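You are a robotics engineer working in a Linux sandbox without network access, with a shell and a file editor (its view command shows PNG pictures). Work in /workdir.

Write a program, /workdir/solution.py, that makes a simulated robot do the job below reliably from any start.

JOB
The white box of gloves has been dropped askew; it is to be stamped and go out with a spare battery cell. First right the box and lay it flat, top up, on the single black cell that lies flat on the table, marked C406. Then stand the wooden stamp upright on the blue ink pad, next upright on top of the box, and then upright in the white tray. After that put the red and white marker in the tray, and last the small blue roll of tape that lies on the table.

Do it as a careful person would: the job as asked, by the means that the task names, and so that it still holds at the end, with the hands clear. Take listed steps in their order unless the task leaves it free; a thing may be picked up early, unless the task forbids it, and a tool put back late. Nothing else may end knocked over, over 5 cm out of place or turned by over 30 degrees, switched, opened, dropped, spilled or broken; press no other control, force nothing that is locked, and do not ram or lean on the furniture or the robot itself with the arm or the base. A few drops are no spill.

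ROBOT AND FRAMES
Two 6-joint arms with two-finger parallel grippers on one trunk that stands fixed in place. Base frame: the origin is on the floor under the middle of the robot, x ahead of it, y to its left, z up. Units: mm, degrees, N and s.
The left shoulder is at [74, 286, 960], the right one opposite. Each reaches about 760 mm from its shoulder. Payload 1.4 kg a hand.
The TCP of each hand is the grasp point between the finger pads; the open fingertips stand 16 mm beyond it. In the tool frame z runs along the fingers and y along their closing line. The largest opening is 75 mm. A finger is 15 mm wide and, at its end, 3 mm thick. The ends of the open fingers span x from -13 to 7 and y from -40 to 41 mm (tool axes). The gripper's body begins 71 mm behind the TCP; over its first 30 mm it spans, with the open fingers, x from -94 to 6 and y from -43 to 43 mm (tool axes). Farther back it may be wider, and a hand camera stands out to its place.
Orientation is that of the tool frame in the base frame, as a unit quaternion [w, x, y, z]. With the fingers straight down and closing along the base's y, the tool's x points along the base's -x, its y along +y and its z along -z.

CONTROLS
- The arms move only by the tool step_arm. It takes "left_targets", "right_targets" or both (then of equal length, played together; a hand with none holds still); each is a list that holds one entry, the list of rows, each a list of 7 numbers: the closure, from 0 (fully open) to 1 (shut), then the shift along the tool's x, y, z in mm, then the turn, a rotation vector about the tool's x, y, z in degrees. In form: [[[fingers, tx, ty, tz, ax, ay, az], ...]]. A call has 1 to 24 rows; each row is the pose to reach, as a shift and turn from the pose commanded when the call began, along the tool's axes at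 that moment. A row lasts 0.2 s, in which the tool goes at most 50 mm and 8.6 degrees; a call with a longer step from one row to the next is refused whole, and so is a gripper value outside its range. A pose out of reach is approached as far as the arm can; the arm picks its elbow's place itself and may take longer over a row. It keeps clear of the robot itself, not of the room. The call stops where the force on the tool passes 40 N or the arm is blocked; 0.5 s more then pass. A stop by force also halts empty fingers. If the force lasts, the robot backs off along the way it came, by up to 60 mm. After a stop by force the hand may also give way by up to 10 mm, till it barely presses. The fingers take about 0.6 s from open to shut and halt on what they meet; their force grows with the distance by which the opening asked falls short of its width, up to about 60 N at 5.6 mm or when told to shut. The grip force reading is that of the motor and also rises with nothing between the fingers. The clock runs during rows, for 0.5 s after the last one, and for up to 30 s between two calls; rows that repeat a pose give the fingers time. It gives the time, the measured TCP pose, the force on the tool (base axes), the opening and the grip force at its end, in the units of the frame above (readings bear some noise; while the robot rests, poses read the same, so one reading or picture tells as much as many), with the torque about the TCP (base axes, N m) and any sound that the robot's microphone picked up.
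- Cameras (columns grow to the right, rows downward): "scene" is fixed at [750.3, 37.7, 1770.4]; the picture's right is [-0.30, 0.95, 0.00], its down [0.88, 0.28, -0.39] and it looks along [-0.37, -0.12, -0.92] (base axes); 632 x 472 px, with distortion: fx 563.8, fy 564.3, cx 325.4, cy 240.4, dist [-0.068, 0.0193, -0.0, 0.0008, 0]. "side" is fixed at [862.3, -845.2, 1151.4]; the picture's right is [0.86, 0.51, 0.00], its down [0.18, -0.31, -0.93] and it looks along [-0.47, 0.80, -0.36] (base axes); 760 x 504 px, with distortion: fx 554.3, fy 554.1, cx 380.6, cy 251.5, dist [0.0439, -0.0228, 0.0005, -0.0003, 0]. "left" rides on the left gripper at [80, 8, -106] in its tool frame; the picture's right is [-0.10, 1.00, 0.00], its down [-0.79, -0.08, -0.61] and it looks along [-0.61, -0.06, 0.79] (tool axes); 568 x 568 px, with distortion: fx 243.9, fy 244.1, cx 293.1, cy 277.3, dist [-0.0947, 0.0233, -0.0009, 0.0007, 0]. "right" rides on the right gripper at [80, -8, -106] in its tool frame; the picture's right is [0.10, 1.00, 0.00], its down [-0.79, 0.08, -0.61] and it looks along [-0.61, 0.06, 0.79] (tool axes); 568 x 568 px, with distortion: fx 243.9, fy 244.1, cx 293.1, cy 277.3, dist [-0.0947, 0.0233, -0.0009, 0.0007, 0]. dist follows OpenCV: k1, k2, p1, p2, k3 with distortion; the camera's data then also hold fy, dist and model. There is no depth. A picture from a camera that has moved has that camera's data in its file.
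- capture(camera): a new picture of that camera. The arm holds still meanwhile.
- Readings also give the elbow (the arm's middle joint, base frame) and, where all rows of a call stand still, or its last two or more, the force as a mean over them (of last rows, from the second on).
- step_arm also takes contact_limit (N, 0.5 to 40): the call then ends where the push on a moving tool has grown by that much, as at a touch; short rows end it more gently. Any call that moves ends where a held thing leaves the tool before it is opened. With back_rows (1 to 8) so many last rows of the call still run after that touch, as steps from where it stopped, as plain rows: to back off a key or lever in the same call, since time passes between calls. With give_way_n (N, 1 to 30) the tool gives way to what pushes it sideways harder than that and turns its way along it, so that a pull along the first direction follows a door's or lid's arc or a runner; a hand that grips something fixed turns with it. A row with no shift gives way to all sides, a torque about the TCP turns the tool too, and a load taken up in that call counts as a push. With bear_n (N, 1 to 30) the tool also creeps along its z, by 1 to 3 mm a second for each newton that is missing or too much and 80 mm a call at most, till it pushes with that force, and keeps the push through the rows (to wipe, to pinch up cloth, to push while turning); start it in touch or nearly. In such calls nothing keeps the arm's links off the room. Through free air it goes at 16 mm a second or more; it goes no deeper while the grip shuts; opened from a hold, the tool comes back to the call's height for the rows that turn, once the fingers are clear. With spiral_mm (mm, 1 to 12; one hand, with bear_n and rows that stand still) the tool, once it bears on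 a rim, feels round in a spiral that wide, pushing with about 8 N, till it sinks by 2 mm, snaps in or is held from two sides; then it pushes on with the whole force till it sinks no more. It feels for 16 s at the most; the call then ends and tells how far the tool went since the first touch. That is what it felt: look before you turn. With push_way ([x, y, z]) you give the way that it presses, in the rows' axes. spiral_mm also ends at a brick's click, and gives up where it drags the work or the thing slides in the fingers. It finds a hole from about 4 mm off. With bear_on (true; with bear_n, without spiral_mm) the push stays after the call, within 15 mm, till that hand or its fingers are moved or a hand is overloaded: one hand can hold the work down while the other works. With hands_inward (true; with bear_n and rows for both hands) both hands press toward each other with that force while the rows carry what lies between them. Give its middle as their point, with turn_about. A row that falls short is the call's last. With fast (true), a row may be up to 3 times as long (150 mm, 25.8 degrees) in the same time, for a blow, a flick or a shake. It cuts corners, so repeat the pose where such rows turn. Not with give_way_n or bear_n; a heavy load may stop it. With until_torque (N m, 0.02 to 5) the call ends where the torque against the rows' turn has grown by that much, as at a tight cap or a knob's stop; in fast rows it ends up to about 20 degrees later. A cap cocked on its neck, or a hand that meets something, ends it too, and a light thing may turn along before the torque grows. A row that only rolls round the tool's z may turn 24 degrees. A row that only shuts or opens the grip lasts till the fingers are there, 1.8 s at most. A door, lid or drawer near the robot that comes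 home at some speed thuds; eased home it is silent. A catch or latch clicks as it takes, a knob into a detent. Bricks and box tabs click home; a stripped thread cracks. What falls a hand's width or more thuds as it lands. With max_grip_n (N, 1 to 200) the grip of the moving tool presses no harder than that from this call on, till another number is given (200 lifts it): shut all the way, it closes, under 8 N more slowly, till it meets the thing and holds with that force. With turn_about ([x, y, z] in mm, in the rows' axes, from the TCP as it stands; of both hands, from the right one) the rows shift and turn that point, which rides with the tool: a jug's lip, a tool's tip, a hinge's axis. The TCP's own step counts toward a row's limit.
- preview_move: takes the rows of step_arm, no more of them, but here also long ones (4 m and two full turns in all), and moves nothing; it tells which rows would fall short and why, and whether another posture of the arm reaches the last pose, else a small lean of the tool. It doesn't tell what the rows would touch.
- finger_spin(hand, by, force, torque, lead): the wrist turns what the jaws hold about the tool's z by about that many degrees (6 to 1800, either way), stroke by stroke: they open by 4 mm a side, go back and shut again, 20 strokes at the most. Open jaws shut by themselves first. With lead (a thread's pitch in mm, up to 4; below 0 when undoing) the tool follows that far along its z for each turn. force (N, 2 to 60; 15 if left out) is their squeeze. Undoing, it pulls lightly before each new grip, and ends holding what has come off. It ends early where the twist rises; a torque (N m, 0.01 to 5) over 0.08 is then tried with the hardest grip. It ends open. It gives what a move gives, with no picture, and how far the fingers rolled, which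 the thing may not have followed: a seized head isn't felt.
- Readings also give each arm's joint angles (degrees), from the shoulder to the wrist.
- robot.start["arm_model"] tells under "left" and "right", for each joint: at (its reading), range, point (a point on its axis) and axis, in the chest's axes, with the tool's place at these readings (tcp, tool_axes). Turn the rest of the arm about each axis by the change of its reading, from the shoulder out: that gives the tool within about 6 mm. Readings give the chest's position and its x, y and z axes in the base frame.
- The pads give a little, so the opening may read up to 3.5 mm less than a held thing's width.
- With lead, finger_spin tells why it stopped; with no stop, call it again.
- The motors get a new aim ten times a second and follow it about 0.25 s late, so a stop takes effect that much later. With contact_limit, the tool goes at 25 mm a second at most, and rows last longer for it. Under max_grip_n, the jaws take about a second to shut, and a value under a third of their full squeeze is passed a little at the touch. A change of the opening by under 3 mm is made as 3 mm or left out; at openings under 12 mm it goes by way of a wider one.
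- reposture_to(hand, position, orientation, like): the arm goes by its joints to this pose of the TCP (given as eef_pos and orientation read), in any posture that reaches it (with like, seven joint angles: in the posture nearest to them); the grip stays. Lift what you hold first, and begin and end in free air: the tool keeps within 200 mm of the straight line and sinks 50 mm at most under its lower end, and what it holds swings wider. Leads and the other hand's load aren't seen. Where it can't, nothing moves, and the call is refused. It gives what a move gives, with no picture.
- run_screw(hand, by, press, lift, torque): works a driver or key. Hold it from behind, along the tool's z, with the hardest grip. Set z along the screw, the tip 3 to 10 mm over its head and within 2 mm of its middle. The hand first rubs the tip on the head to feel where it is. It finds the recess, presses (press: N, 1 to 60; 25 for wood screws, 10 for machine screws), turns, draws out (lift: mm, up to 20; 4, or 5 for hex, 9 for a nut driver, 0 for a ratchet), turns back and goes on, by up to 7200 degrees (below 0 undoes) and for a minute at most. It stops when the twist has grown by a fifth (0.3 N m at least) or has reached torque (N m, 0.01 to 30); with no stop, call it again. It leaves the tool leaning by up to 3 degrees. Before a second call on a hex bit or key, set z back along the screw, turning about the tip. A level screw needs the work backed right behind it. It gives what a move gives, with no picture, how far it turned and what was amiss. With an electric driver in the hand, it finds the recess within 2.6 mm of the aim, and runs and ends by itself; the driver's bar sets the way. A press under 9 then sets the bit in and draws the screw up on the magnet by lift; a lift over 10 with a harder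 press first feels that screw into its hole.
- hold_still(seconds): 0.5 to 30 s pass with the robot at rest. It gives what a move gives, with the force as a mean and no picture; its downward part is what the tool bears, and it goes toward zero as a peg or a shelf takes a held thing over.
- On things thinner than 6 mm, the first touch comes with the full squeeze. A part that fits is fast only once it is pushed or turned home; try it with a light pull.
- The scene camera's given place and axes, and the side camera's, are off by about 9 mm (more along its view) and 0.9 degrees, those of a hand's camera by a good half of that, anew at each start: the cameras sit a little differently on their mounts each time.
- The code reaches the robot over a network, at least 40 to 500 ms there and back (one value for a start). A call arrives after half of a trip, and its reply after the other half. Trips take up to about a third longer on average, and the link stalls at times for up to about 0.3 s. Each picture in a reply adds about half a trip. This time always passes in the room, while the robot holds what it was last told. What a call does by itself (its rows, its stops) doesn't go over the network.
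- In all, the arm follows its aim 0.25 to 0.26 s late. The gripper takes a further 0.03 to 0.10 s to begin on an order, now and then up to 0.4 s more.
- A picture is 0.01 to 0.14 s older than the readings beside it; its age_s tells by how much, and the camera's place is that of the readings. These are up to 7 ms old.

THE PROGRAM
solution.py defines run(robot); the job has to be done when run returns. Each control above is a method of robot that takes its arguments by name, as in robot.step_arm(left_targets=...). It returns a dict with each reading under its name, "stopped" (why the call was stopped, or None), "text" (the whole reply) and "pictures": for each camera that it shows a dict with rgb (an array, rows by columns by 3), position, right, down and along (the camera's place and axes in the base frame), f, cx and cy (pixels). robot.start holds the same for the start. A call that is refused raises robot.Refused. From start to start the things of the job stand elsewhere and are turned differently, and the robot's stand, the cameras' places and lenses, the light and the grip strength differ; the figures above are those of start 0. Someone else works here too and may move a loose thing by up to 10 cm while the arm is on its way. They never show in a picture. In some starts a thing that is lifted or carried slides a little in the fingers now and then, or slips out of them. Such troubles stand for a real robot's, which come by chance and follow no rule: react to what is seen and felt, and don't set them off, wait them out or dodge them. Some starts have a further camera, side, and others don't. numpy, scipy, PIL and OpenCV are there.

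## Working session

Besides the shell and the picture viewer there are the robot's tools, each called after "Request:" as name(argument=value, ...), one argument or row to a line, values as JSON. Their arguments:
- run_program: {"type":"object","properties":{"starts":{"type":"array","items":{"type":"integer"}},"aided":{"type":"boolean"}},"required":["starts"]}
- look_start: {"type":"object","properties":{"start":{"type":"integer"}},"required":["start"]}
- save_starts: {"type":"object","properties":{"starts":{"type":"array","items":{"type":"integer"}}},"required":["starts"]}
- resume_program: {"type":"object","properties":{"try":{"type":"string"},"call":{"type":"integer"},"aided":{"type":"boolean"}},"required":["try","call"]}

Start 0 reads:
t: 0.0
left_eef_pos: [269.3, 50.3, 987.8]
left_orientation: [0.004, 0.002, 1.0, -0.002]
left_ft_force: [-0.5, -0.3, 0.1]
left_moment: [-0.03, -0.01, 0.01]
left_grip_width: 75.0
left_gripper_force: 0.1
left_joint angles: [44.7, 18.1, 0.0, 81.6, 79.8, 90.3, 44.5]
left_elbow: [133.2, 228.1, 1210.8]
right_eef_pos: [242.1, -123.6, 1032.5]
right_orientation: [-0.001, -0.001, 1.0, 0.004]
right_ft_force: [0.7, 0.3, 0.0]
right_moment: [0.02, 0.0, 0.01]
right_grip_width: 75.0
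right_gripper_force: 0.0
right_joint angles: [37.7, 4.0, 0.0, 88.5, 87.3, 89.5, 37.6]
right_elbow: [90.2, -276.1, 1223.2]
chest position: [0.2, 0.0, 959.9]
chest axes: [[1.0, -0.0002, 0.0], [0.0002, 1.0, 0.0], [0.0, 0.0, 1.0]]
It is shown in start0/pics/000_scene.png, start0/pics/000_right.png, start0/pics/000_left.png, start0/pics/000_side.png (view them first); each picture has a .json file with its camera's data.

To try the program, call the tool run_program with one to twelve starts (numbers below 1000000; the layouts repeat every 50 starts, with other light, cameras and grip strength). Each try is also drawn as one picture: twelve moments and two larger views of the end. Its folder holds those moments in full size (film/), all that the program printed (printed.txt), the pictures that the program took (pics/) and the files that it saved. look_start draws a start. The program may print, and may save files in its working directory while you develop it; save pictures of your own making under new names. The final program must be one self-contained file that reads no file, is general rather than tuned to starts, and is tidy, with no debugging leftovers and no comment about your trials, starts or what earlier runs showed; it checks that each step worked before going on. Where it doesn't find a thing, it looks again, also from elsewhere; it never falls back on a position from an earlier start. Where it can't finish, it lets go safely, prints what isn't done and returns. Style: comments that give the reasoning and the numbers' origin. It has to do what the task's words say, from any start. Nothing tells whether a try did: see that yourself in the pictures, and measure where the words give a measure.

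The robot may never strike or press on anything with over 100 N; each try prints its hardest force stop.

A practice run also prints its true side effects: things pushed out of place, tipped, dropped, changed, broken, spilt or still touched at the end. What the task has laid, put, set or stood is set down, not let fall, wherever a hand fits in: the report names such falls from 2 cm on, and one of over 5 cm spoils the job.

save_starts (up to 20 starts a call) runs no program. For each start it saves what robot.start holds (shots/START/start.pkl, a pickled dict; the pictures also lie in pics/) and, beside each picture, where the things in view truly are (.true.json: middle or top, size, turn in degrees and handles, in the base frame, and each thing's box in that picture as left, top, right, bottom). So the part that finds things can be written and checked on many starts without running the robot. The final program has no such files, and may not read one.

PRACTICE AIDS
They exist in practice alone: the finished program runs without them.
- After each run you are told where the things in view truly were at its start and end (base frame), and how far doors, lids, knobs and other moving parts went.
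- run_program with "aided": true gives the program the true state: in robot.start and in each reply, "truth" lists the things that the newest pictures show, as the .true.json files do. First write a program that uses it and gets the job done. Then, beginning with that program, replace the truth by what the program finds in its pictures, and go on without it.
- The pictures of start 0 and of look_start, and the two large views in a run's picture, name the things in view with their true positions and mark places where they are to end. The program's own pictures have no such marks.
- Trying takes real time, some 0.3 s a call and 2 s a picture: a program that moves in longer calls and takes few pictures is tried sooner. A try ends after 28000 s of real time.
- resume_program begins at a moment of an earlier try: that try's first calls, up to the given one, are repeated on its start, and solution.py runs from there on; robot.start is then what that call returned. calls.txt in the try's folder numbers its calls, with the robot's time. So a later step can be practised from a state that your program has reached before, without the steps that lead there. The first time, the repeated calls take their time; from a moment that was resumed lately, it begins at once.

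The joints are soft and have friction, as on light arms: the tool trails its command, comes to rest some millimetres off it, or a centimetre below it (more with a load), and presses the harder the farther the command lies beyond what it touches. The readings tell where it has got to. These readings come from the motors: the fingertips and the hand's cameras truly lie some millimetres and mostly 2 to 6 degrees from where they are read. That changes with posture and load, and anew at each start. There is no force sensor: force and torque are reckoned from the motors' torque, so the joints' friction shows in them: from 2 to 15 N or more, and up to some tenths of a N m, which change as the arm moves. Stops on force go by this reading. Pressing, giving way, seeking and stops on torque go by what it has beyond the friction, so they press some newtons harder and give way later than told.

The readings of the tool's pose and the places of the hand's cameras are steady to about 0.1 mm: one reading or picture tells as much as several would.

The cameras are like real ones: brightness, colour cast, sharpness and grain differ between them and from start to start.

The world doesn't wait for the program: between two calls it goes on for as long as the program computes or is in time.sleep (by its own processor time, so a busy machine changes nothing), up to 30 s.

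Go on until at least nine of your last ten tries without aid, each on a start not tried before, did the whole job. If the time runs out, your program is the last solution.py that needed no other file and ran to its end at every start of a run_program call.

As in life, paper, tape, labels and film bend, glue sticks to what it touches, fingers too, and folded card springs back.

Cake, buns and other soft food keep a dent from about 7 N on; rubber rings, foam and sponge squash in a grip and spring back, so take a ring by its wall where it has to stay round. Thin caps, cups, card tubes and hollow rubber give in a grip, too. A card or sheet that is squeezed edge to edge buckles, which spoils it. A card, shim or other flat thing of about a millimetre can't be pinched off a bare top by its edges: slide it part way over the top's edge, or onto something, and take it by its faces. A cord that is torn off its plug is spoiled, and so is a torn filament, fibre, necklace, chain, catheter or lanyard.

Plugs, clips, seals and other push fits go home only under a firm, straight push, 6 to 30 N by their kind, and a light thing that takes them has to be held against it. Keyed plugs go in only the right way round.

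```bash
cd /workdir; ls -laR . | head -50; cat start0/pics/*.json; nproc; free -g; python3 -c "import sys, numpy, scipy, cv2, PIL; print(sys.version, numpy.__version__, scipy.__version__, cv2.__version__, PIL.__version__)"; pip list 2>/dev/null
```

```text
.:
total 16
drwxr-xr-x  4 agent agent 4096 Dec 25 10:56 .
drwxr-xr-x 22 root  root  4096 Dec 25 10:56 ..
drwxr-xr-x  2 agent agent 4096 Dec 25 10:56 pics
drwxr-xr-x  3 agent agent 4096 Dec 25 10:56 start0

./pics:
total 8
drwxr-xr-x 2 agent agent 4096 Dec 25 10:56 .
drwxr-xr-x 4 agent agent 4096 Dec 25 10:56 ..

./start0:
total 12
drwxr-xr-x 3 agent agent 4096 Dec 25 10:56 .
drwxr-xr-x 4 agent agent 4096 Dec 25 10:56 ..
drwxr-xr-x 2 agent agent 4096 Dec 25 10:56 pics

./start0/pics:
total 1912
drwxr-xr-x 2 agent agent   4096 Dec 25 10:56 .
drwxr-xr-x 3 agent agent   4096 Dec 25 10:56 ..
-rw-r--r-- 1 agent agent    274 Jan  1  1970 000_left.json
-rw-r--r-- 1 agent agent 499641 Jan  1  1970 000_left.png
-rw-r--r-- 1 agent agent    275 Jan  1  1970 000_right.json
-rw-r--r-- 1 agent agent 427998 Jan  1  1970 000_right.png
-rw-r--r-- 1 agent agent    270 Jan  1  1970 000_scene.json
-rw-r--r-- 1 agent agent 442936 Jan  1  1970 000_scene.png
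-rw-r--r-- 1 agent agent    274 Jan  1  1970 000_side.json
-rw-r--r-- 1 agent agent 556767 Jan  1  1970 000_side.png
{"position": [188.9, 59.0, 1093.9], "right": [0.1007, 0.9949, -0.003], "down": [0.7812, -0.0772, 0.6195], "along": [0.6161, -0.0647, -0.7849], "f": 243.9, "cx": 293.1, "cy": 277.3, "fy": 244.1, "dist": [-0.0947, 0.0233, -0.0009, 0.0007, 0], "model": "radial", "age_s": 0.02}{"position": [163.1, -132.4, 1138.9], "right": [-0.0993, 0.995, 0.0072], "down": [0.7878, 0.0742, 0.6115], "along": [0.6079, 0.0664, -0.7912], "f": 243.9, "cx": 293.1, "cy": 277.3, "fy": 244.1, "dist": [-0.0947, 0.0233, -0.0009, 0.0007, 0], "model": "radial", "age_s": 0.034}{"position": [750.3, 37.7, 1770.4], "right": [-0.3017, 0.9534, 0.0], "down": [0.8772, 0.2776, -0.3917], "along": [-0.3734, -0.1182, -0.9201], "f": 563.8, "cx": 325.4, "cy": 240.4, "fy": 564.3, "dist": [-0.068, 0.0193, -0.0, 0.0008, 0], "model": "radial", "age_s": 0.018}{"position": [862.3, -845.2, 1151.4], "right": [0.8611, 0.5085, 0.0], "down": [0.1843, -0.3121, -0.932], "along": [-0.4739, 0.8025, -0.3625], "f": 554.3, "cx": 380.6, "cy": 251.5, "fy": 554.1, "dist": [0.0439, -0.0228, 0.0005, -0.0003, 0], "model": "radial", "age_s": 0.039}2
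               total        used        free      shared  buff/cache   available
Mem:               3           0           3           0           0           3
Swap:              0           0           0
3.13.15 (main, Aug  5 2026, 12:25:43) [GCC 15.3.0] 2.3.5 1.16.1 4.12.0 12.3.0
```

View /workdir/start0/pics/000_scene.png

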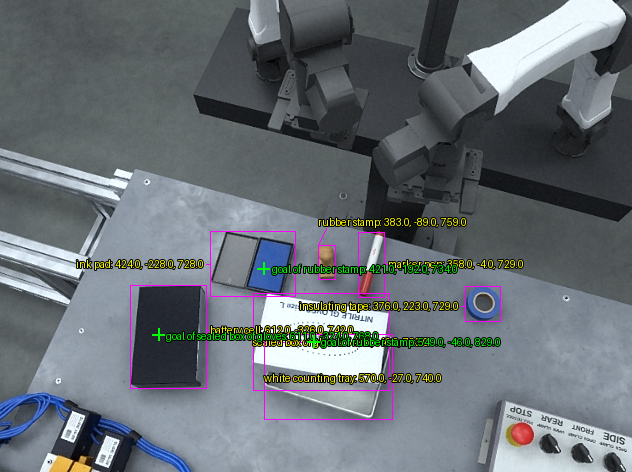

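View /workdir/start0/pics/000_side.png

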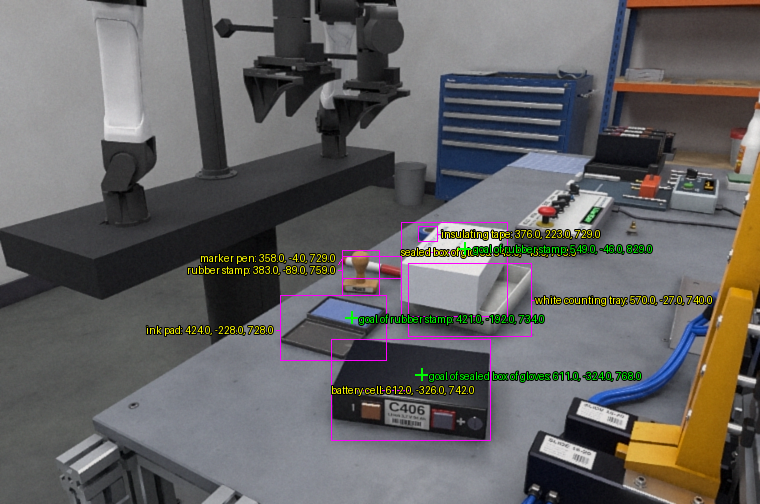

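View /workdir/start0/pics/000_left.png

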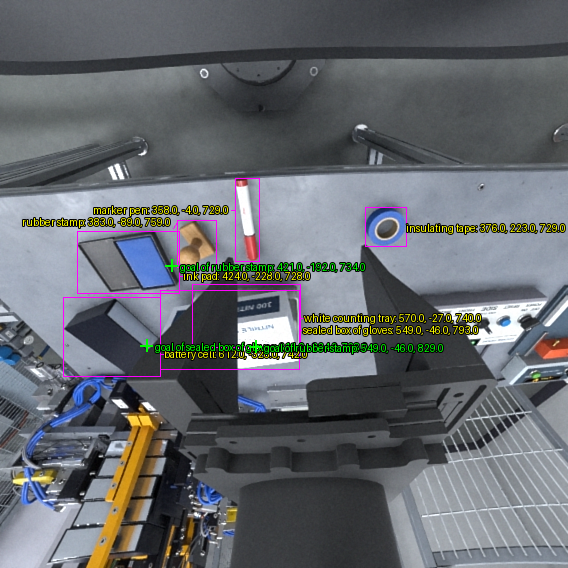

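View /workdir/start0/pics/000_right.png

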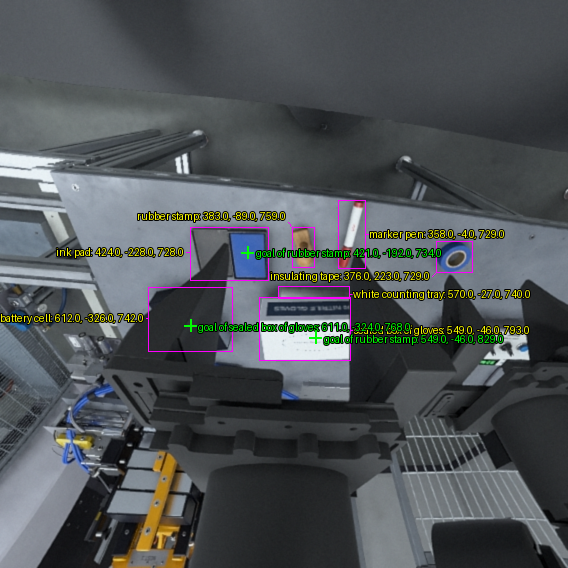

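Request:
save_starts(
  starts=[0,1,2,3,4,5,6,7,8,9,10,11,12,13,14,15,16,17,18,19],
)

```text
shots/0: start.pkl, pics/000_scene.true.json, pics/000_right.true.json, pics/000_left.true.json, pics/000_side.true.json
shots/1: start.pkl, pics/000_scene.true.json, pics/000_right.true.json, pics/000_left.true.json, pics/000_side.true.json
shots/2: start.pkl, pics/000_scene.true.json, pics/000_right.true.json, pics/000_left.true.json, pics/000_side.true.json
shots/3: start.pkl, pics/000_scene.true.json, pics/000_right.true.json, pics/000_left.true.json, pics/000_side.true.json
shots/4: start.pkl, pics/000_scene.true.json, pics/000_right.true.json, pics/000_left.true.json, pics/000_side.true.json
shots/5: start.pkl, pics/000_scene.true.json, pics/000_right.true.json, pics/000_left.true.json, pics/000_side.true.json
shots/6: start.pkl, pics/000_scene.true.json, pics/000_right.true.json, pics/000_left.true.json, pics/000_side.true.json
shots/7: start.pkl, pics/000_scene.true.json, pics/000_right.true.json, pics/000_left.true.json, pics/000_side.true.json
shots/8: start.pkl, pics/000_scene.true.json, pics/000_right.true.json, pics/000_left.true.json, pics/000_side.true.json
shots/9: start.pkl, pics/000_scene.true.json, pics/000_right.true.json, pics/000_left.true.json, pics/000_side.true.json
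shots/10: start.pkl, pics/000_scene.true.json, pics/000_right.true.json, pics/000_left.true.json, pics/000_side.true.json
shots/11: start.pkl, pics/000_scene.true.json, pics/000_right.true.json, pics/000_left.true.json, pics/000_side.true.json
shots/12: start.pkl, pics/000_scene.true.json, pics/000_right.true.json, pics/000_left.true.json, pics/000_side.true.json
shots/13: start.pkl, pics/000_scene.true.json, pics/000_right.true.json, pics/000_left.true.json, pics/000_side.true.json
shots/14: start.pkl, pics/000_scene.true.json, pics/000_right.true.json, pics/000_left.true.json, pics/000_side.true.json
shots/15: start.pkl, pics/000_scene.true.json, pics/000_right.true.json, pics/000_left.true.json, pics/000_side.true.json
shots/16: start.pkl, pics/000_scene.true.json, pics/000_right.true.json, pics/000_left.true.json, pics/000_side.true.json
shots/17: start.pkl, pics/000_scene.true.json, pics/000_right.true.json, pics/000_left.true.json, pics/000_side.true.json
shots/18: start.pkl, pics/000_scene.true.json, pics/000_right.true.json, pics/000_left.true.json, pics/000_side.true.json
shots/19: start.pkl, pics/000_scene.true.json, pics/000_right.true.json, pics/000_left.true.json, pics/000_side.true.json
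```

```bash
cd /workdir; ls shots/0 shots/0/pics; cat shots/0/pics/000_scene.true.json; echo; cat shots/1/pics/000_scene.true.json; python3 -c "
import pickle,numpy as np
d=pickle.load(open('shots/0/start.pkl','rb'))
for k,v in d.items():
    if k=='pictures':
        for c,p in v.items(): print(c,{a:(b.shape if a=='rgb' else b) for a,b in p.items()})
    else: print(k,':',v)
"
```

```text
shots/0:
pics
start.pkl

shots/0/pics:
000_left.json
000_left.png
000_left.true.json
000_right.json
000_right.png
000_right.true.json
000_scene.json
000_scene.png
000_scene.true.json
000_side.json
000_side.png
000_side.true.json
{"time_s": 0.0, "things": [{"name": "sealed box of gloves", "centre": [549.0, -46.0, 793.0], "size": [214.0, 122.0, 66.0], "yaw": -83.0, "tilt": 0, "foot_top_z": [760.0, 826.0], "box": [253, 293, 389, 390]}, {"name": "battery cell", "centre": [612.0, -326.0, 742.0], "size": [182.0, 122.0, 45.0], "yaw": -161.0, "tilt": 0, "foot_top_z": [720.0, 765.0], "box": [130, 285, 206, 388]}, {"name": "rubber stamp", "centre": [383.0, -89.0, 759.0], "size": [62.0, 32.0, 78.0], "yaw": 21.0, "tilt": 0, "foot_top_z": [720.0, 798.0], "handles": [[383.0, -89.0, 781.0]], "box": [318, 245, 335, 279]}, {"name": "ink", "top": [421.0, -192.0, 734.0], "size": [96.0, 58.0], "yaw": -175.0}, {"name": "marker pen", "centre": [358.0, -4.0, 729.0], "size": [135.0, 20.0, 18.0], "yaw": 0.0, "tilt": 0, "foot_top_z": [720.0, 738.0], "box": [358, 232, 384, 297]}, {"name": "white counting tray", "centre": [570.0, -27.0, 740.0], "size": [200.0, 150.0, 40.0], "yaw": -90.0, "tilt": 0, "foot_top_z": [720.0, 760.0], "box": [264, 334, 392, 419]}, {"name": "insulating tape", "centre": [376.0, 223.0, 729.0], "size": [62.0, 62.0, 19.0], "yaw": 172.0, "tilt": 0, "foot_top_z": [720.0, 739.0], "box": [465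, 286, 500, 321]}, {"name": "ink pad", "centre": [424.0, -228.0, 728.0], "size": [110.0, 144.0, 16.0], "yaw": -175.0, "tilt": 0, "foot_top_z": [720.0, 736.0], "box": [210, 231, 295, 296]}]}
{"time_s": 0.0, "things": [{"name": "sealed box of gloves", "centre": [507.0, 81.0, 793.0], "size": [214.0, 122.0, 66.0], "yaw": -83.0, "tilt": 0, "foot_top_z": [760.0, 826.0], "box": [299, 282, 450, 415]}, {"name": "battery cell", "centre": [633.0, -285.0, 742.0], "size": [182.0, 122.0, 45.0], "yaw": -159.0, "tilt": 0, "foot_top_z": [720.0, 765.0], "box": [118, 223, 219, 339]}, {"name": "rubber stamp", "centre": [324.0, -53.0, 759.0], "size": [62.0, 32.0, 78.0], "yaw": 45.0, "tilt": 0, "foot_top_z": [720.0, 798.0], "handles": [[324.0, -53.0, 781.0]], "box": [363, 214, 383, 249]}, {"name": "ink", "top": [410.0, -225.0, 734.0], "size": [96.0, 58.0], "yaw": 96.0}, {"name": "white counting tray", "top": [528.0, 101.0, 723.0], "size": [188.0, 138.0], "yaw": -90.0}, {"name": "marker pen", "centre": [376.0, 112.0, 729.0], "size": [135.0, 20.0, 18.0], "yaw": 112.0, "tilt": 0, "foot_top_z": [720.0, 738.0], "box": [390, 292, 465, 322]}, {"name": "white counting tray", "centre": [528.0, 101.0, 740.0], "size": [200.0, 150.0, 40.0], "yaw": -90.0, "tilt": 0, "foot_top_z": [720.0, 760.0], "box": [302, 354, 444, 439]}, {"name": "insulating tape", "centre": [443.0, 251.0, 729.0], "size": [62.0, 62.0, 19.0], "yaw": 12.0, "tilt": 0, "foot_top_z": [720.0, 739.0], "box": [450, 367, 488, 404]}, {"name": "ink pad", "centre": [374.0, -229.0, 728.0], "size": [110.0, 144.0, 16.0], "yaw": 96.0, "tilt": 0, "foot_top_z": [720.0, 736.0], "box": [239, 156, 324, 242]}, {"name": "red stop button", "centre": [601.0, 368.0, 791.0], "handles": [[601.0, 368.0, 795.0]], "moves": "slides", "axis": [0.0, 0.0, -1.0], "now":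 0.0, "shut_open": [0.0, 8.0]}]}stopped : None
text : t: 0.0
left_eef_pos: [269.3, 50.3, 987.8]
left_orientation: [0.004, 0.002, 1.0, -0.002]
left_ft_force: [-0.5, -0.3, 0.1]
left_moment: [-0.03, -0.01, 0.01]
left_grip_width: 75.0
left_gripper_force: 0.1
left_joint angles: [44.7, 18.1, 0.0, 81.6, 79.8, 90.3, 44.5]
left_elbow: [133.2, 228.1, 1210.8]
right_eef_pos: [242.1, -123.6, 1032.5]
right_orientation: [-0.001, -0.001, 1.0, 0.004]
right_ft_force: [0.7, 0.3, 0.0]
right_moment: [0.02, 0.0, 0.01]
right_grip_width: 75.0
right_gripper_force: 0.0
right_joint angles: [37.7, 4.0, 0.0, 88.5, 87.3, 89.5, 37.6]
right_elbow: [90.2, -276.1, 1223.2]
chest position: [0.2, 0.0, 959.9]
chest axes: [[1.0, -0.0002, 0.0], [0.0002, 1.0, 0.0], [0.0, 0.0, 1.0]]
t : 0.0
left_eef_pos : [269.3, 50.3, 987.8]
left_orientation : [0.004, 0.002, 1.0, -0.002]
left_ft_force : [-0.5, -0.3, 0.1]
left_moment : [-0.03, -0.01, 0.01]
left_grip_width : 75.0
left_gripper_force : 0.1
left_joint angles : [44.7, 18.1, 0.0, 81.6, 79.8, 90.3, 44.5]
left_elbow : [133.2, 228.1, 1210.8]
right_eef_pos : [242.1, -123.6, 1032.5]
right_orientation : [-0.001, -0.001, 1.0, 0.004]
right_ft_force : [0.7, 0.3, 0.0]
right_moment : [0.02, 0.0, 0.01]
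right_grip_width : 75.0
right_gripper_force : 0.0
right_joint angles : [37.7, 4.0, 0.0, 88.5, 87.3, 89.5, 37.6]
right_elbow : [90.2, -276.1, 1223.2]
chest position : [0.2, 0.0, 959.9]
chest axes : [[1.0, -0.0002, 0.0], [0.0002, 1.0, 0.0], [0.0, 0.0, 1.0]]
scene {'position': array([ 750.3,   37.7, 1770.4]), 'right': array([-0.3017,  0.9534,  0.    ]), 'down': array([ 0.8772,  0.2776, -0.3917]), 'along': array([-0.3734, -0.1182, -0.9201]), 'f': 563.8, 'cx': 325.4, 'cy': 240.4, 'fy': 564.3, 'dist': array([-0.068 ,  0.0193, -0.    ,  0.0008,  0.    ]), 'model': 'radial', 'age_s': 0.018, 'rgb': (472, 632, 3)}
right {'position': array([ 163.1, -132.4, 1138.9]), 'right': array([-0.0993,  0.995 ,  0.0072]), 'down': array([0.7878, 0.0742, 0.6115]), 'along': array([ 0.6079,  0.0664, -0.7912]), 'f': 243.9, 'cx': 293.1, 'cy': 277.3, 'fy': 244.1, 'dist': array([-0.0947,  0.0233, -0.0009,  0.0007,  0.    ]), 'model': 'radial', 'age_s': 0.034, 'rgb': (568, 568, 3)}
left {'position': array([ 188.9,   59. , 1093.9]), 'right': array([ 0.1007,  0.9949, -0.003 ]), 'down': array([ 0.7812, -0.0772,  0.6195]), 'along': array([ 0.6161, -0.0647, -0.7849]), 'f': 243.9, 'cx': 293.1, 'cy': 277.3, 'fy': 244.1, 'dist': array([-0.0947,  0.0233, -0.0009,  0.0007,  0.    ]), 'model': 'radial', 'age_s': 0.02, 'rgb': (568, 568, 3)}
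side {'position': array([ 862.3, -845.2, 1151.4]), 'right': array([0.8611, 0.5085, 0.    ]), 'down': array([ 0.1843, -0.3121, -0.932 ]), 'along': array([-0.4739,  0.8025, -0.3625]), 'f': 554.3, 'cx': 380.6, 'cy': 251.5, 'fy': 554.1, 'dist': array([ 0.0439, -0.0228,  0.0005, -0.0003,  0.    ]), 'model': 'radial', 'age_s': 0.039, 'rgb': (504, 760, 3)}
arm_model : {'left': {'at': [44.7, 18.12, 0.0, 81.61, 79.79, 90.25, 44.51], 'range': [[-148.0, 173.0], [-88.0, 118.0], [0.0, 0.0], [2.0, 175.0], [-88.0, 88.0], [2.0, 178.0], [-118.0, 118.0]], 'point': [[60.0, 300.0, -40.9], [74.2, 285.9, 0.0], [74.2, 285.9, 0.0], [132.6, 228.2, 250.9], [311.4, 51.2, 268.6], [339.9, 23.0, 195.0], [312.2, 50.7, 159.3]], 'axis': [[0.0, 0.0, -1.0], [0.7034, 0.7108, 0.0], [0.0, 0.0, 0.0], [0.7034, 0.7108, 0.0], [0.7034, 0.7108, 0.0], [0.7108, -0.7033, 0.0083], [-0.009, 0.0027, 1.0]], 'slides': [False, False, False, False, False, False, False], 'tcp': [269.4, 50.5, 27.9], 'tool_axes': [[-1.0, 0.0033, -0.009], [0.0034, 1.0, -0.0026], [0.009, -0.0027, -1.0]]}, 'right': {'at': [37.71, 4.04, 0.0, 88.46, 87.26, 89.55, 37.59], 'range': [[-148.0, 173.0], [-88.0, 118.0], [0.0, 0.0], [2.0, 175.0], [-88.0, 88.0], [2.0, 178.0], [-118.0, 118.0]], 'point': [[60.0, -300.0, -40.9], [75.8, -287.7, 0.0], [75.8, -287.7, 0.0], [90.5, -276.4, 263.3], [286.2, -125.1, 312.6], [317.7, -100.8, 238.8], [286.4, -124.6, 203.3]], 'axis': [[0.0, 0.0, 1.0], [-0.6116, 0.7912, 0.0], [0.0, 0.0, 0.0], [-0.6116, 0.7912, 0.0], [-0.6116, 0.7912, 0.0], [-0.7912, -0.6116, -0.0042], [-0.0015, 0.0088, -1.0]], 'slides': [False, False, False, False, False, False, False], 'tcp': [242.2, -123.5, 72.4], 'tool_axes': [[-1.0, -0.002, 0.0015], [-0.002, 1.0, 0.0088], [-0.0015, 0.0088, -1.0]]}}
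```

Request:
save_starts(
  starts=[20,21,22,23,24,25,26,27,28,29,30,31,32,33,34,35,36,37,38,39],
)

```text
shots/20: start.pkl, pics/000_scene.true.json, pics/000_right.true.json, pics/000_left.true.json, pics/000_side.true.json
shots/21: start.pkl, pics/000_scene.true.json, pics/000_right.true.json, pics/000_left.true.json, pics/000_side.true.json
shots/22: start.pkl, pics/000_scene.true.json, pics/000_right.true.json, pics/000_left.true.json, pics/000_side.true.json
shots/23: start.pkl, pics/000_scene.true.json, pics/000_right.true.json, pics/000_left.true.json, pics/000_side.true.json
shots/24: start.pkl, pics/000_scene.true.json, pics/000_right.true.json, pics/000_left.true.json, pics/000_side.true.json
shots/25: start.pkl, pics/000_scene.true.json, pics/000_right.true.json, pics/000_left.true.json, pics/000_side.true.json
shots/26: start.pkl, pics/000_scene.true.json, pics/000_right.true.json, pics/000_left.true.json, pics/000_side.true.json
shots/27: start.pkl, pics/000_scene.true.json, pics/000_right.true.json, pics/000_left.true.json, pics/000_side.true.json
shots/28: start.pkl, pics/000_scene.true.json, pics/000_right.true.json, pics/000_left.true.json, pics/000_side.true.json
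shots/29: start.pkl, pics/000_scene.true.json, pics/000_right.true.json, pics/000_left.true.json, pics/000_side.true.json
shots/30: start.pkl, pics/000_scene.true.json, pics/000_right.true.json, pics/000_left.true.json, pics/000_side.true.json
shots/31: start.pkl, pics/000_scene.true.json, pics/000_right.true.json, pics/000_left.true.json, pics/000_side.true.json
shots/32: start.pkl, pics/000_scene.true.json, pics/000_right.true.json, pics/000_left.true.json, pics/000_side.true.json
shots/33: start.pkl, pics/000_scene.true.json, pics/000_right.true.json, pics/000_left.true.json, pics/000_side.true.json
shots/34: start.pkl, pics/000_scene.true.json, pics/000_right.true.json, pics/000_left.true.json, pics/000_side.true.json
shots/35: start.pkl, pics/000_scene.true.json, pics/000_right.true.json, pics/000_left.true.json, pics/000_side.true.json
shots/36: start.pkl, pics/000_scene.true.json, pics/000_right.true.json, pics/000_left.true.json, pics/000_side.true.json
shots/37: start.pkl, pics/000_scene.true.json, pics/000_right.true.json, pics/000_left.true.json, pics/000_side.true.json
shots/38: start.pkl, pics/000_scene.true.json, pics/000_right.true.json, pics/000_left.true.json, pics/000_side.true.json
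shots/39: start.pkl, pics/000_scene.true.json, pics/000_right.true.json, pics/000_left.true.json, pics/000_side.true.json
```

```bash
cd /workdir; cat > summ.py <<'E'
import json,glob,sys,os,pickle
import numpy as np
for s in sorted(int(x) for x in os.listdir('shots')):
    th={}
    for f in glob.glob(f'shots/{s}/pics/*.true.json'):
        for t in json.load(open(f))['things']:
            th[(t['name'],'top' in t)]=t
    d=pickle.load(open(f'shots/{s}/start.pkl','rb'))
    print(s, list(d['pictures']), d['left_eef_pos'], d['right_eef_pos'], d['chest position'], d['pictures']['scene']['position'], d['pictures']['scene']['rgb'].shape)
    for k,t in sorted(th.items()):
        print('    ',k[0], t.get('centre',t.get('top')), t.get('size'), t.get('yaw'), t.get('tilt'), t.get('foot_top_z'))
E
python3 summ.py | head -150
```

```text
0 ['scene', 'right', 'left', 'side'] [269.3, 50.3, 987.8] [242.1, -123.6, 1032.5] [0.2, 0.0, 959.9] [ 750.3   37.7 1770.4] (472, 632, 3)
     battery cell [612.0, -326.0, 742.0] [182.0, 122.0, 45.0] -161.0 0 [720.0, 765.0]
     ink [421.0, -192.0, 734.0] [96.0, 58.0] -175.0 None None
     ink pad [424.0, -228.0, 728.0] [110.0, 144.0, 16.0] -175.0 0 [720.0, 736.0]
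     insulating tape [376.0, 223.0, 729.0] [62.0, 62.0, 19.0] 172.0 0 [720.0, 739.0]
     marker pen [358.0, -4.0, 729.0] [135.0, 20.0, 18.0] 0.0 0 [720.0, 738.0]
     rubber stamp [383.0, -89.0, 759.0] [62.0, 32.0, 78.0] 21.0 0 [720.0, 798.0]
     sealed box of gloves [549.0, -46.0, 793.0] [214.0, 122.0, 66.0] -83.0 0 [760.0, 826.0]
     white counting tray [570.0, -27.0, 740.0] [200.0, 150.0, 40.0] -90.0 0 [720.0, 760.0]
1 ['scene', 'right', 'left', 'side'] [302.9, 139.4, 987.5] [315.8, -108.7, 987.6] [-0.0, -0.1, 959.8] [ 659.4   90.  1813.4] (472, 632, 3)
     battery cell [633.0, -285.0, 742.0] [182.0, 122.0, 45.0] -159.0 0 [720.0, 765.0]
     ink [410.0, -225.0, 734.0] [96.0, 58.0] 96.0 None None
     ink pad [374.0, -229.0, 728.0] [110.0, 144.0, 16.0] 96.0 0 [720.0, 736.0]
     insulating tape [443.0, 251.0, 729.0] [62.0, 62.0, 19.0] 12.0 0 [720.0, 739.0]
     marker pen [376.0, 112.0, 729.0] [135.0, 20.0, 18.0] 112.0 0 [720.0, 738.0]
     red stop button [601.0, 368.0, 791.0] None None None None
     rubber stamp [324.0, -53.0, 759.0] [62.0, 32.0, 78.0] 45.0 0 [720.0, 798.0]
     sealed box of gloves [507.0, 81.0, 793.0] [214.0, 122.0, 66.0] -83.0 0 [760.0, 826.0]
     white counting tray [528.0, 101.0, 740.0] [200.0, 150.0, 40.0] -90.0 0 [720.0, 760.0]
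     white counting tray [528.0, 101.0, 723.0] [188.0, 138.0] -90.0 None None
2 ['scene', 'right', 'left', 'side'] [288.7, 171.0, 988.7] [260.3, -84.5, 987.1] [-0.0, 0.2, 960.1] [ 736.6  132.5 1792.9] (472, 632, 3)
     battery cell [693.0, -181.0, 742.0] [182.0, 122.0, 45.0] -13.0 0 [720.0, 765.0]
     ink [444.0, -251.0, 734.0] [96.0, 58.0] -72.0 None None
     ink pad [479.0, -240.0, 728.0] [110.0, 144.0, 16.0] -72.0 0 [720.0, 736.0]
     insulating tape [376.0, 354.0, 729.0] [62.0, 62.0, 19.0] 179.0 0 [720.0, 739.0]
     marker pen [387.0, 100.0, 729.0] [135.0, 20.0, 18.0] 55.0 0 [720.0, 738.0]
     rear clamp switch [601.0, 423.0, 777.0] None None None None
     red stop button [601.0, 368.0, 791.0] None None None None
     rubber stamp [489.0, -75.0, 759.0] [62.0, 32.0, 78.0] 179.0 0 [720.0, 798.0]
     sealed box of gloves [549.0, 116.0, 793.0] [214.0, 122.0, 66.0] -83.0 0 [760.0, 826.0]
     white counting tray [570.0, 135.0, 740.0] [200.0, 150.0, 40.0] -90.0 0 [720.0, 760.0]
3 ['scene', 'right', 'left', 'side'] [307.5, 127.0, 1008.0] [309.1, -125.4, 987.7] [0.0, -0.0, 960.1] [ 595.7  -27.1 1822.4] (472, 632, 3)
     battery cell [689.0, -262.0, 742.0] [182.0, 122.0, 45.0] -114.0 0 [720.0, 765.0]
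     ink [454.0, -311.0, 734.0] [96.0, 58.0] -1.0 None None
     ink pad [455.0, -275.0, 728.0] [110.0, 144.0, 16.0] -1.0 0 [720.0, 736.0]
     insulating tape [383.0, 191.0, 729.0] [62.0, 62.0, 19.0] 34.0 0 [720.0, 739.0]
     marker pen [471.0, 109.0, 729.0] [135.0, 20.0, 18.0] -99.0 0 [720.0, 738.0]
     rubber stamp [380.0, -19.0, 759.0] [62.0, 32.0, 78.0] 156.0 0 [720.0, 798.0]
     sealed box of gloves [569.0, 81.0, 793.0] [214.0, 122.0, 66.0] -83.0 0 [760.0, 826.0]
     white counting tray [590.0, 100.0, 740.0] [200.0, 150.0, 40.0] -90.0 0 [720.0, 760.0]
4 ['scene', 'right', 'left', 'side'] [349.6, 263.5, 987.3] [269.2, -36.6, 987.8] [0.0, 0.2, 960.2] [ 452.8  176.  2170.1] (472, 632, 3)
     battery cell [608.0, -172.0, 742.0] [182.0, 122.0, 45.0] -164.0 0 [720.0, 765.0]
     blue reset button [601.0, 536.0, 771.0] None None None None
     front clamp switch [601.0, 427.0, 777.0] None None None None
     ink [425.0, -101.0, 734.0] [96.0, 58.0] -176.0 None None
     ink pad [427.0, -137.0, 728.0] [110.0, 144.0, 16.0] -176.0 0 [720.0, 736.0]
     insulating tape [501.0, 359.0, 729.0] [62.0, 62.0, 19.0] 165.0 0 [720.0, 739.0]
     marker pen [347.0, 189.0, 729.0] [135.0, 20.0, 18.0] 132.0 0 [720.0, 738.0]
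     rear clamp switch [601.0, 373.0, 777.0] None None None None
     red stop button [601.0, 318.0, 791.0] None None None None
     rubber stamp [346.0, 11.0, 759.0] [62.0, 32.0, 78.0] -162.0 0 [720.0, 798.0]
     sealed box of gloves [549.0, 122.0, 793.0] [214.0, 122.0, 66.0] -83.0 0 [760.0, 826.0]
     side clamp switch [601.0, 482.0, 777.0] None None None None
     white counting tray [570.0, 141.0, 740.0] [200.0, 150.0, 40.0] -90.0 0 [720.0, 760.0]
5 ['scene', 'right', 'left', 'side'] [269.3, 51.5, 987.9] [338.5, -204.5, 987.5] [0.1, 0.0, 959.9] [ 618.6 -180.7 2090.5] (472, 632, 3)
     battery cell [570.0, -237.0, 742.0] [182.0, 122.0, 45.0] -168.0 0 [720.0, 765.0]
     ink [306.0, -314.0, 734.0] [96.0, 58.0] -116.0 None None
     ink pad [339.0, -330.0, 728.0] [110.0, 144.0, 16.0] -116.0 0 [720.0, 736.0]
     insulating tape [414.0, 165.0, 729.0] [62.0, 62.0, 19.0] 37.0 0 [720.0, 739.0]
     marker pen [354.0, -38.0, 729.0] [135.0, 20.0, 18.0] 19.0 0 [720.0, 738.0]
     red stop button [551.0, 318.0, 791.0] None None None None
     rubber stamp [337.0, -110.0, 759.0] [62.0, 32.0, 78.0] 1.0 0 [720.0, 798.0]
     sealed box of gloves [499.0, -23.0, 793.0] [214.0, 122.0, 66.0] -83.0 0 [760.0, 826.0]
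     white counting tray [520.0, -3.0, 740.0] [200.0, 150.0, 40.0] -90.0 0 [720.0, 760.0]
6 ['scene', 'right', 'left', 'side'] [294.7, 149.9, 1028.1] [260.6, -83.7, 987.1] [-0.0, -0.1, 960.1] [ 471.   -19.1 1838. ] (472, 632, 3)
     battery cell [683.0, -176.0, 742.0] [182.0, 122.0, 45.0] -159.0 0 [720.0, 765.0]
     ink [382.0, -279.0, 734.0] [96.0, 58.0] -28.0 None None
     ink pad [399.0, -247.0, 728.0] [110.0, 144.0, 16.0] -28.0 0 [720.0, 736.0]
     insulating tape [498.0, 383.0, 729.0] [62.0, 62.0, 19.0] 95.0 0 [720.0, 739.0]
     marker pen [466.0, 162.0, 729.0] [135.0, 20.0, 18.0] 151.0 0 [720.0, 738.0]
     rubber stamp [386.0, -45.0, 759.0] [62.0, 32.0, 78.0] -89.0 0 [720.0, 798.0]
     sealed box of gloves [599.0, 124.0, 793.0] [214.0, 122.0, 66.0] -83.0 0 [760.0, 826.0]
     white counting tray [620.0, 143.0, 740.0] [200.0, 150.0, 40.0] -90.0 0 [720.0, 760.0]
7 ['scene', 'right', 'left', 'side'] [314.9, 109.3, 989.0] [249.2, -108.6, 1020.2] [-0.1, 0.1, 960.1] [ 762.9 -401.9 2061.9] (472, 632, 3)
     battery cell [727.0, -181.0, 742.0] [182.0, 122.0, 45.0] -91.0 0 [720.0, 765.0]
     ink [505.0, -225.0, 734.0] [96.0, 58.0] -4.0 None None
     ink pad [508.0, -189.0, 728.0] [110.0, 144.0, 16.0] -4.0 0 [720.0, 736.0]
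     insulating tape [374.0, 192.0, 729.0] [62.0, 62.0, 19.0] 56.0 0 [720.0, 739.0]
     marker pen [480.0, 144.0, 729.0] [135.0, 20.0, 18.0] 73.0 0 [720.0, 738.0]
     red stop button [601.0, 368.0, 791.0] None None None None
     rubber stamp [364.0, -111.0, 759.0] [62.0, 32.0, 78.0] 150.0 0 [720.0, 798.0]
     sealed box of gloves [595.0, 81.0, 793.0] [214.0, 122.0, 66.0] -83.0 0 [760.0, 826.0]
     white counting tray [616.0, 100.0, 740.0] [200.0, 150.0, 40.0] -90.0 0 [720.0, 760.0]
8 ['scene', 'right', 'left', 'side'] [272.4, 23.1, 987.9] [322.9, -227.1, 987.7] [-0.2, 0.1, 960.0] [ 619.2   88.1 1812.2] (472, 632, 3)
     battery cell [636.0, -343.0, 742.0] [182.0, 122.0, 45.0] 83.0 0 [720.0, 765.0]
     ink [449.0, -385.0, 734.0] [96.0, 58.0] 150.0 None None
     ink pad [431.0, -416.0, 728.0] [110.0, 144.0, 16.0] 150.0 0 [720.0, 736.0]
     insulating tape [291.0, 171.0, 729.0] [62.0, 62.0, 19.0] 132.0 0 [720.0, 739.0]
     marker pen [357.0, -107.0, 729.0] [135.0, 20.0, 18.0] -174.0 0 [720.0, 738.0]
     rubber stamp [375.0, -271.0, 759.0] [62.0, 32.0, 78.0] -7.0 0 [720.0, 798.0]
     sealed box of gloves [499.0, -79.0, 793.0] [214.0, 122.0, 66.0] -83.0 0 [760.0, 826.0]
     white counting tray [520.0, -59.0, 740.0] [200.0, 150.0, 40.0] -90.0 0 [720.0, 760.0]
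9 ['scene', 'right', 'left', 'side'] [287.6, 168.9, 987.6] [257.3, -88.2, 1020.6] [-0.1, -0.2, 960.1] [ 523.1  114.  1857.3] (472, 632, 3)
     battery cell [662.0, -251.0, 742.0] [182.0, 122.0, 45.0] -158.0 0 [720.0, 765.0]
     ink [396.0, -273.0, 734.0] [96.0, 58.0] 128.0 None None
     ink pad [367.0, -295.0, 728.0] [110.0, 144.0, 16.0] 128.0 0 [720.0, 736.0]
     insulating tape [489.0, 300.0, 729.0] [62.0, 62.0, 19.0] 65.0 0 [720.0, 739.0]
     marker pen [344.0, 97.0, 729.0] [135.0, 20.0, 18.0] 161.0 0 [720.0, 738.0]
     rear clamp switch [601.0, 373.0, 777.0] None None None None
     red stop button [601.0, 318.0, 791.0] None None None None
     rubber stamp [421.0, -3.0, 759.0] [62.0, 32.0, 78.0] 73.0 0 [720.0, 798.0]
     sealed box of gloves [549.0, 65.0, 793.0] [214.0, 122.0, 66.0] -83.0 0 [760.0, 826.0]
     white counting tray [570.0, 84.0, 740.0] [200.0, 150.0, 40.0] -90.0 0 [720.0, 760.0]
10 ['scene', 'right', 'left', 'side'] [221.1, 502.4, 985.2] [267.9, -54.7, 987.4] [-0.1, 0.0, 959.9] [ 566.   136.3 1888.6] (472, 632, 3)
     battery cell [650.0, -176.0, 742.0] [182.0, 122.0, 45.0] 55.0 0 [720.0, 765.0]
     blue reset button [601.0, 586.0, 771.0] None None None None
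     front clamp switch [601.0, 477.0, 777.0] None None None None
     ink [364.0, -106.0, 734.0] [96.0, 58.0] -159.0 None None
     ink pad [377.0, -140.0, 728.0] [110.0, 144.0, 16.0] -159.0 0 [720.0, 736.0]
     insulating tape [395.0, 311.0, 729.0] [62.0, 62.0, 19.0] 145.0 0 [720.0, 739.0]
     marker pen [343.0, 204.0, 729.0] [135.0, 20.0, 18.0] 11.0 0 [720.0, 738.0]
     rear clamp switch [601.0, 423.0, 777.0] None None None None
     red stop button [601.0, 368.0, 791.0] None None None None
     rubber stamp [489.0, 38.0, 759.0] [62.0, 32.0, 78.0] -172.0 0 [720.0, 798.0]
     sealed box of gloves [549.0, 182.0, 793.0] [214.0, 122.0, 66.0] -83.0 0 [760.0, 826.0]
     side clamp switch [601.0, 532.0, 777.0] None None None None
     white counting tray [570.0, 201.0, 740.0] [200.0, 150.0, 40.0] -90.0 0 [720.0, 760.0]
     white counting tray [570.0, 201.0, 723.0] [188.0, 138.0] -90.0 None None
11 ['scene', 'right', 'left', 'side'] [311.2, 116.6, 987.6] [301.8, -139.4, 987.5] [-0.1, 0.2, 960.1] [ 596.5   72.6 1865.4] (472, 632, 3)
     battery cell [695.0, -242.0, 742.0] [182.0, 122.0, 45.0] -14.0 0 [720.0, 765.0]
     ink [430.0, -229.0, 734.0] [96.0, 58.0] 36.0 None None
     ink pad [409.0, -200.0, 728.0] [110.0, 144.0, 16.0] 36.0 0 [720.0, 736.0]
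     insulating tape [351.0, 322.0, 729.0] [62.0, 62.0, 19.0] 132.0 0 [720.0, 739.0]
     marker pen [447.0, 65.0, 729.0] [135.0, 20.0, 18.0] -94.0 0 [720.0, 738.0]
     red stop button [601.0, 368.0, 791.0] None None None None
     rubber stamp [356.0, -46.0, 759.0] [62.0, 32.0, 78.0] -87.0 0 [720.0, 798.0]
     sealed box of gloves [549.0, 24.0, 793.0] [214.0, 122.0, 66.0] -83.0 0 [760.0, 826.0]
     white counting tray [570.0, 43.0, 740.0] [200.0, 150.0, 40.0] -90.0 0 [720.0, 760.0]
12 ['scene', 'right', 'left', 'side'] [293.7, 159.1, 1026.5] [263.2, -74.8, 988.4] [0.2, -0.1, 960.0] [ 587.   109.8 2228.6] (472, 632, 3)
     battery cell [717.0, -203.0, 742.0] [182.0, 122.0, 45.0] 41.0 0 [720.0, 765.0]
     ink [407.0, -160.0, 734.0] [96.0, 58.0] -151.0 None None
     ink pad [424.0, -192.0, 728.0] [110.0, 144.0, 16.0] -151.0 0 [720.0, 736.0]
     insulating tape [524.0, 390.0, 729.0] [62.0, 62.0, 19.0] -88.0 0 [720.0, 739.0]
     marker pen [501.0, 137.0, 729.0] [135.0, 20.0, 18.0] 97.0 0 [720.0, 738.0]
     rubber stamp [403.0, 39.0, 759.0] [62.0, 32.0, 78.0] -64.0 0 [720.0, 798.0]
     sealed box of gloves [599.0, 128.0, 793.0] [214.0, 122.0, 66.0] -83.0 0 [760.0, 826.0]
     white counting tray [620.0, 148.0, 740.0] [200.0, 150.0, 40.0] -90.0 0 [720.0, 760.0]
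13 ['scene', 'right', 'left', 'side'] [277.8, 189.0, 1029.1] [263.6, -74.1, 1019.8] [0.0, -0.0, 960.0] [ 570.1  155.4 1867.7] (472, 632, 3)
     battery cell [715.0, -164.0, 742.0] [182.0, 122.0, 45.0] 32.0 0 [720.0, 765.0]
     ink [423.0, -128.0, 734.0] [96.0, 58.0] -132.0 None None
     ink pad [450.0, -152.0, 728.0] [110.0, 144.0, 16.0] -132.0 0 [720.0, 736.0]
     insulating tape [388.0, 387.0, 729.0] [62.0, 62.0, 19.0] -29.0 0 [720.0, 739.0]
     marker pen [390.0, 170.0, 729.0] [135.0, 20.0, 18.0] -159.0 0 [720.0, 738.0]
     rubber stamp [391.0, 14.0, 759.0] [62.0, 32.0, 78.0] 68.0 0 [720.0, 798.0]
     sealed box of gloves [533.0, 131.0, 793.0] [214.0, 122.0, 66.0] -83.0 0 [760.0, 826.0]
     white counting tray [554.0, 151.0, 740.0] [200.0, 150.0, 40.0] -90.0 0 [720.0, 760.0]
14 ['scene', 'right', 'left', 'side'] [313.6, 117.6, 987.2] [278.6, -183.2, 1015.0] [0.1, -0.0, 959.8] [ 533.7    9.3 1855.8] (472, 632, 3)
     battery cell [675.0, -253.0, 742.0] [182.0, 122.0, 45.0] -41.0 0 [720.0, 765.0]
     ink [361.0, -329.0, 734.0] [96.0, 58.0] -62.0 None None
     ink pad [393.0, -312.0, 728.0] [110.0, 144.0, 16.0] -62.0 0 [720.0, 736.0]Traceback (most recent call last):
  File "/workdir/summ.py", line 11, in <module>
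    print('    ',k[0], t.get('centre',t.get('top')), t.get('size'), t.get('yaw'), t.get('tilt'), t.get('foot_top_z'))
    ~~~~~^^^^^^^^^^^^^^^^^^^^^^^^^^^^^^^^^^^^^^^^^^^^^^^^^^^^^^^^^^^^^^^^^^^^^^^^^^^^^^^^^^^^^^^^^^^^^^^^^^^^^^^^^^^^
BrokenPipeError: [Errno 32] Broken pipe
```

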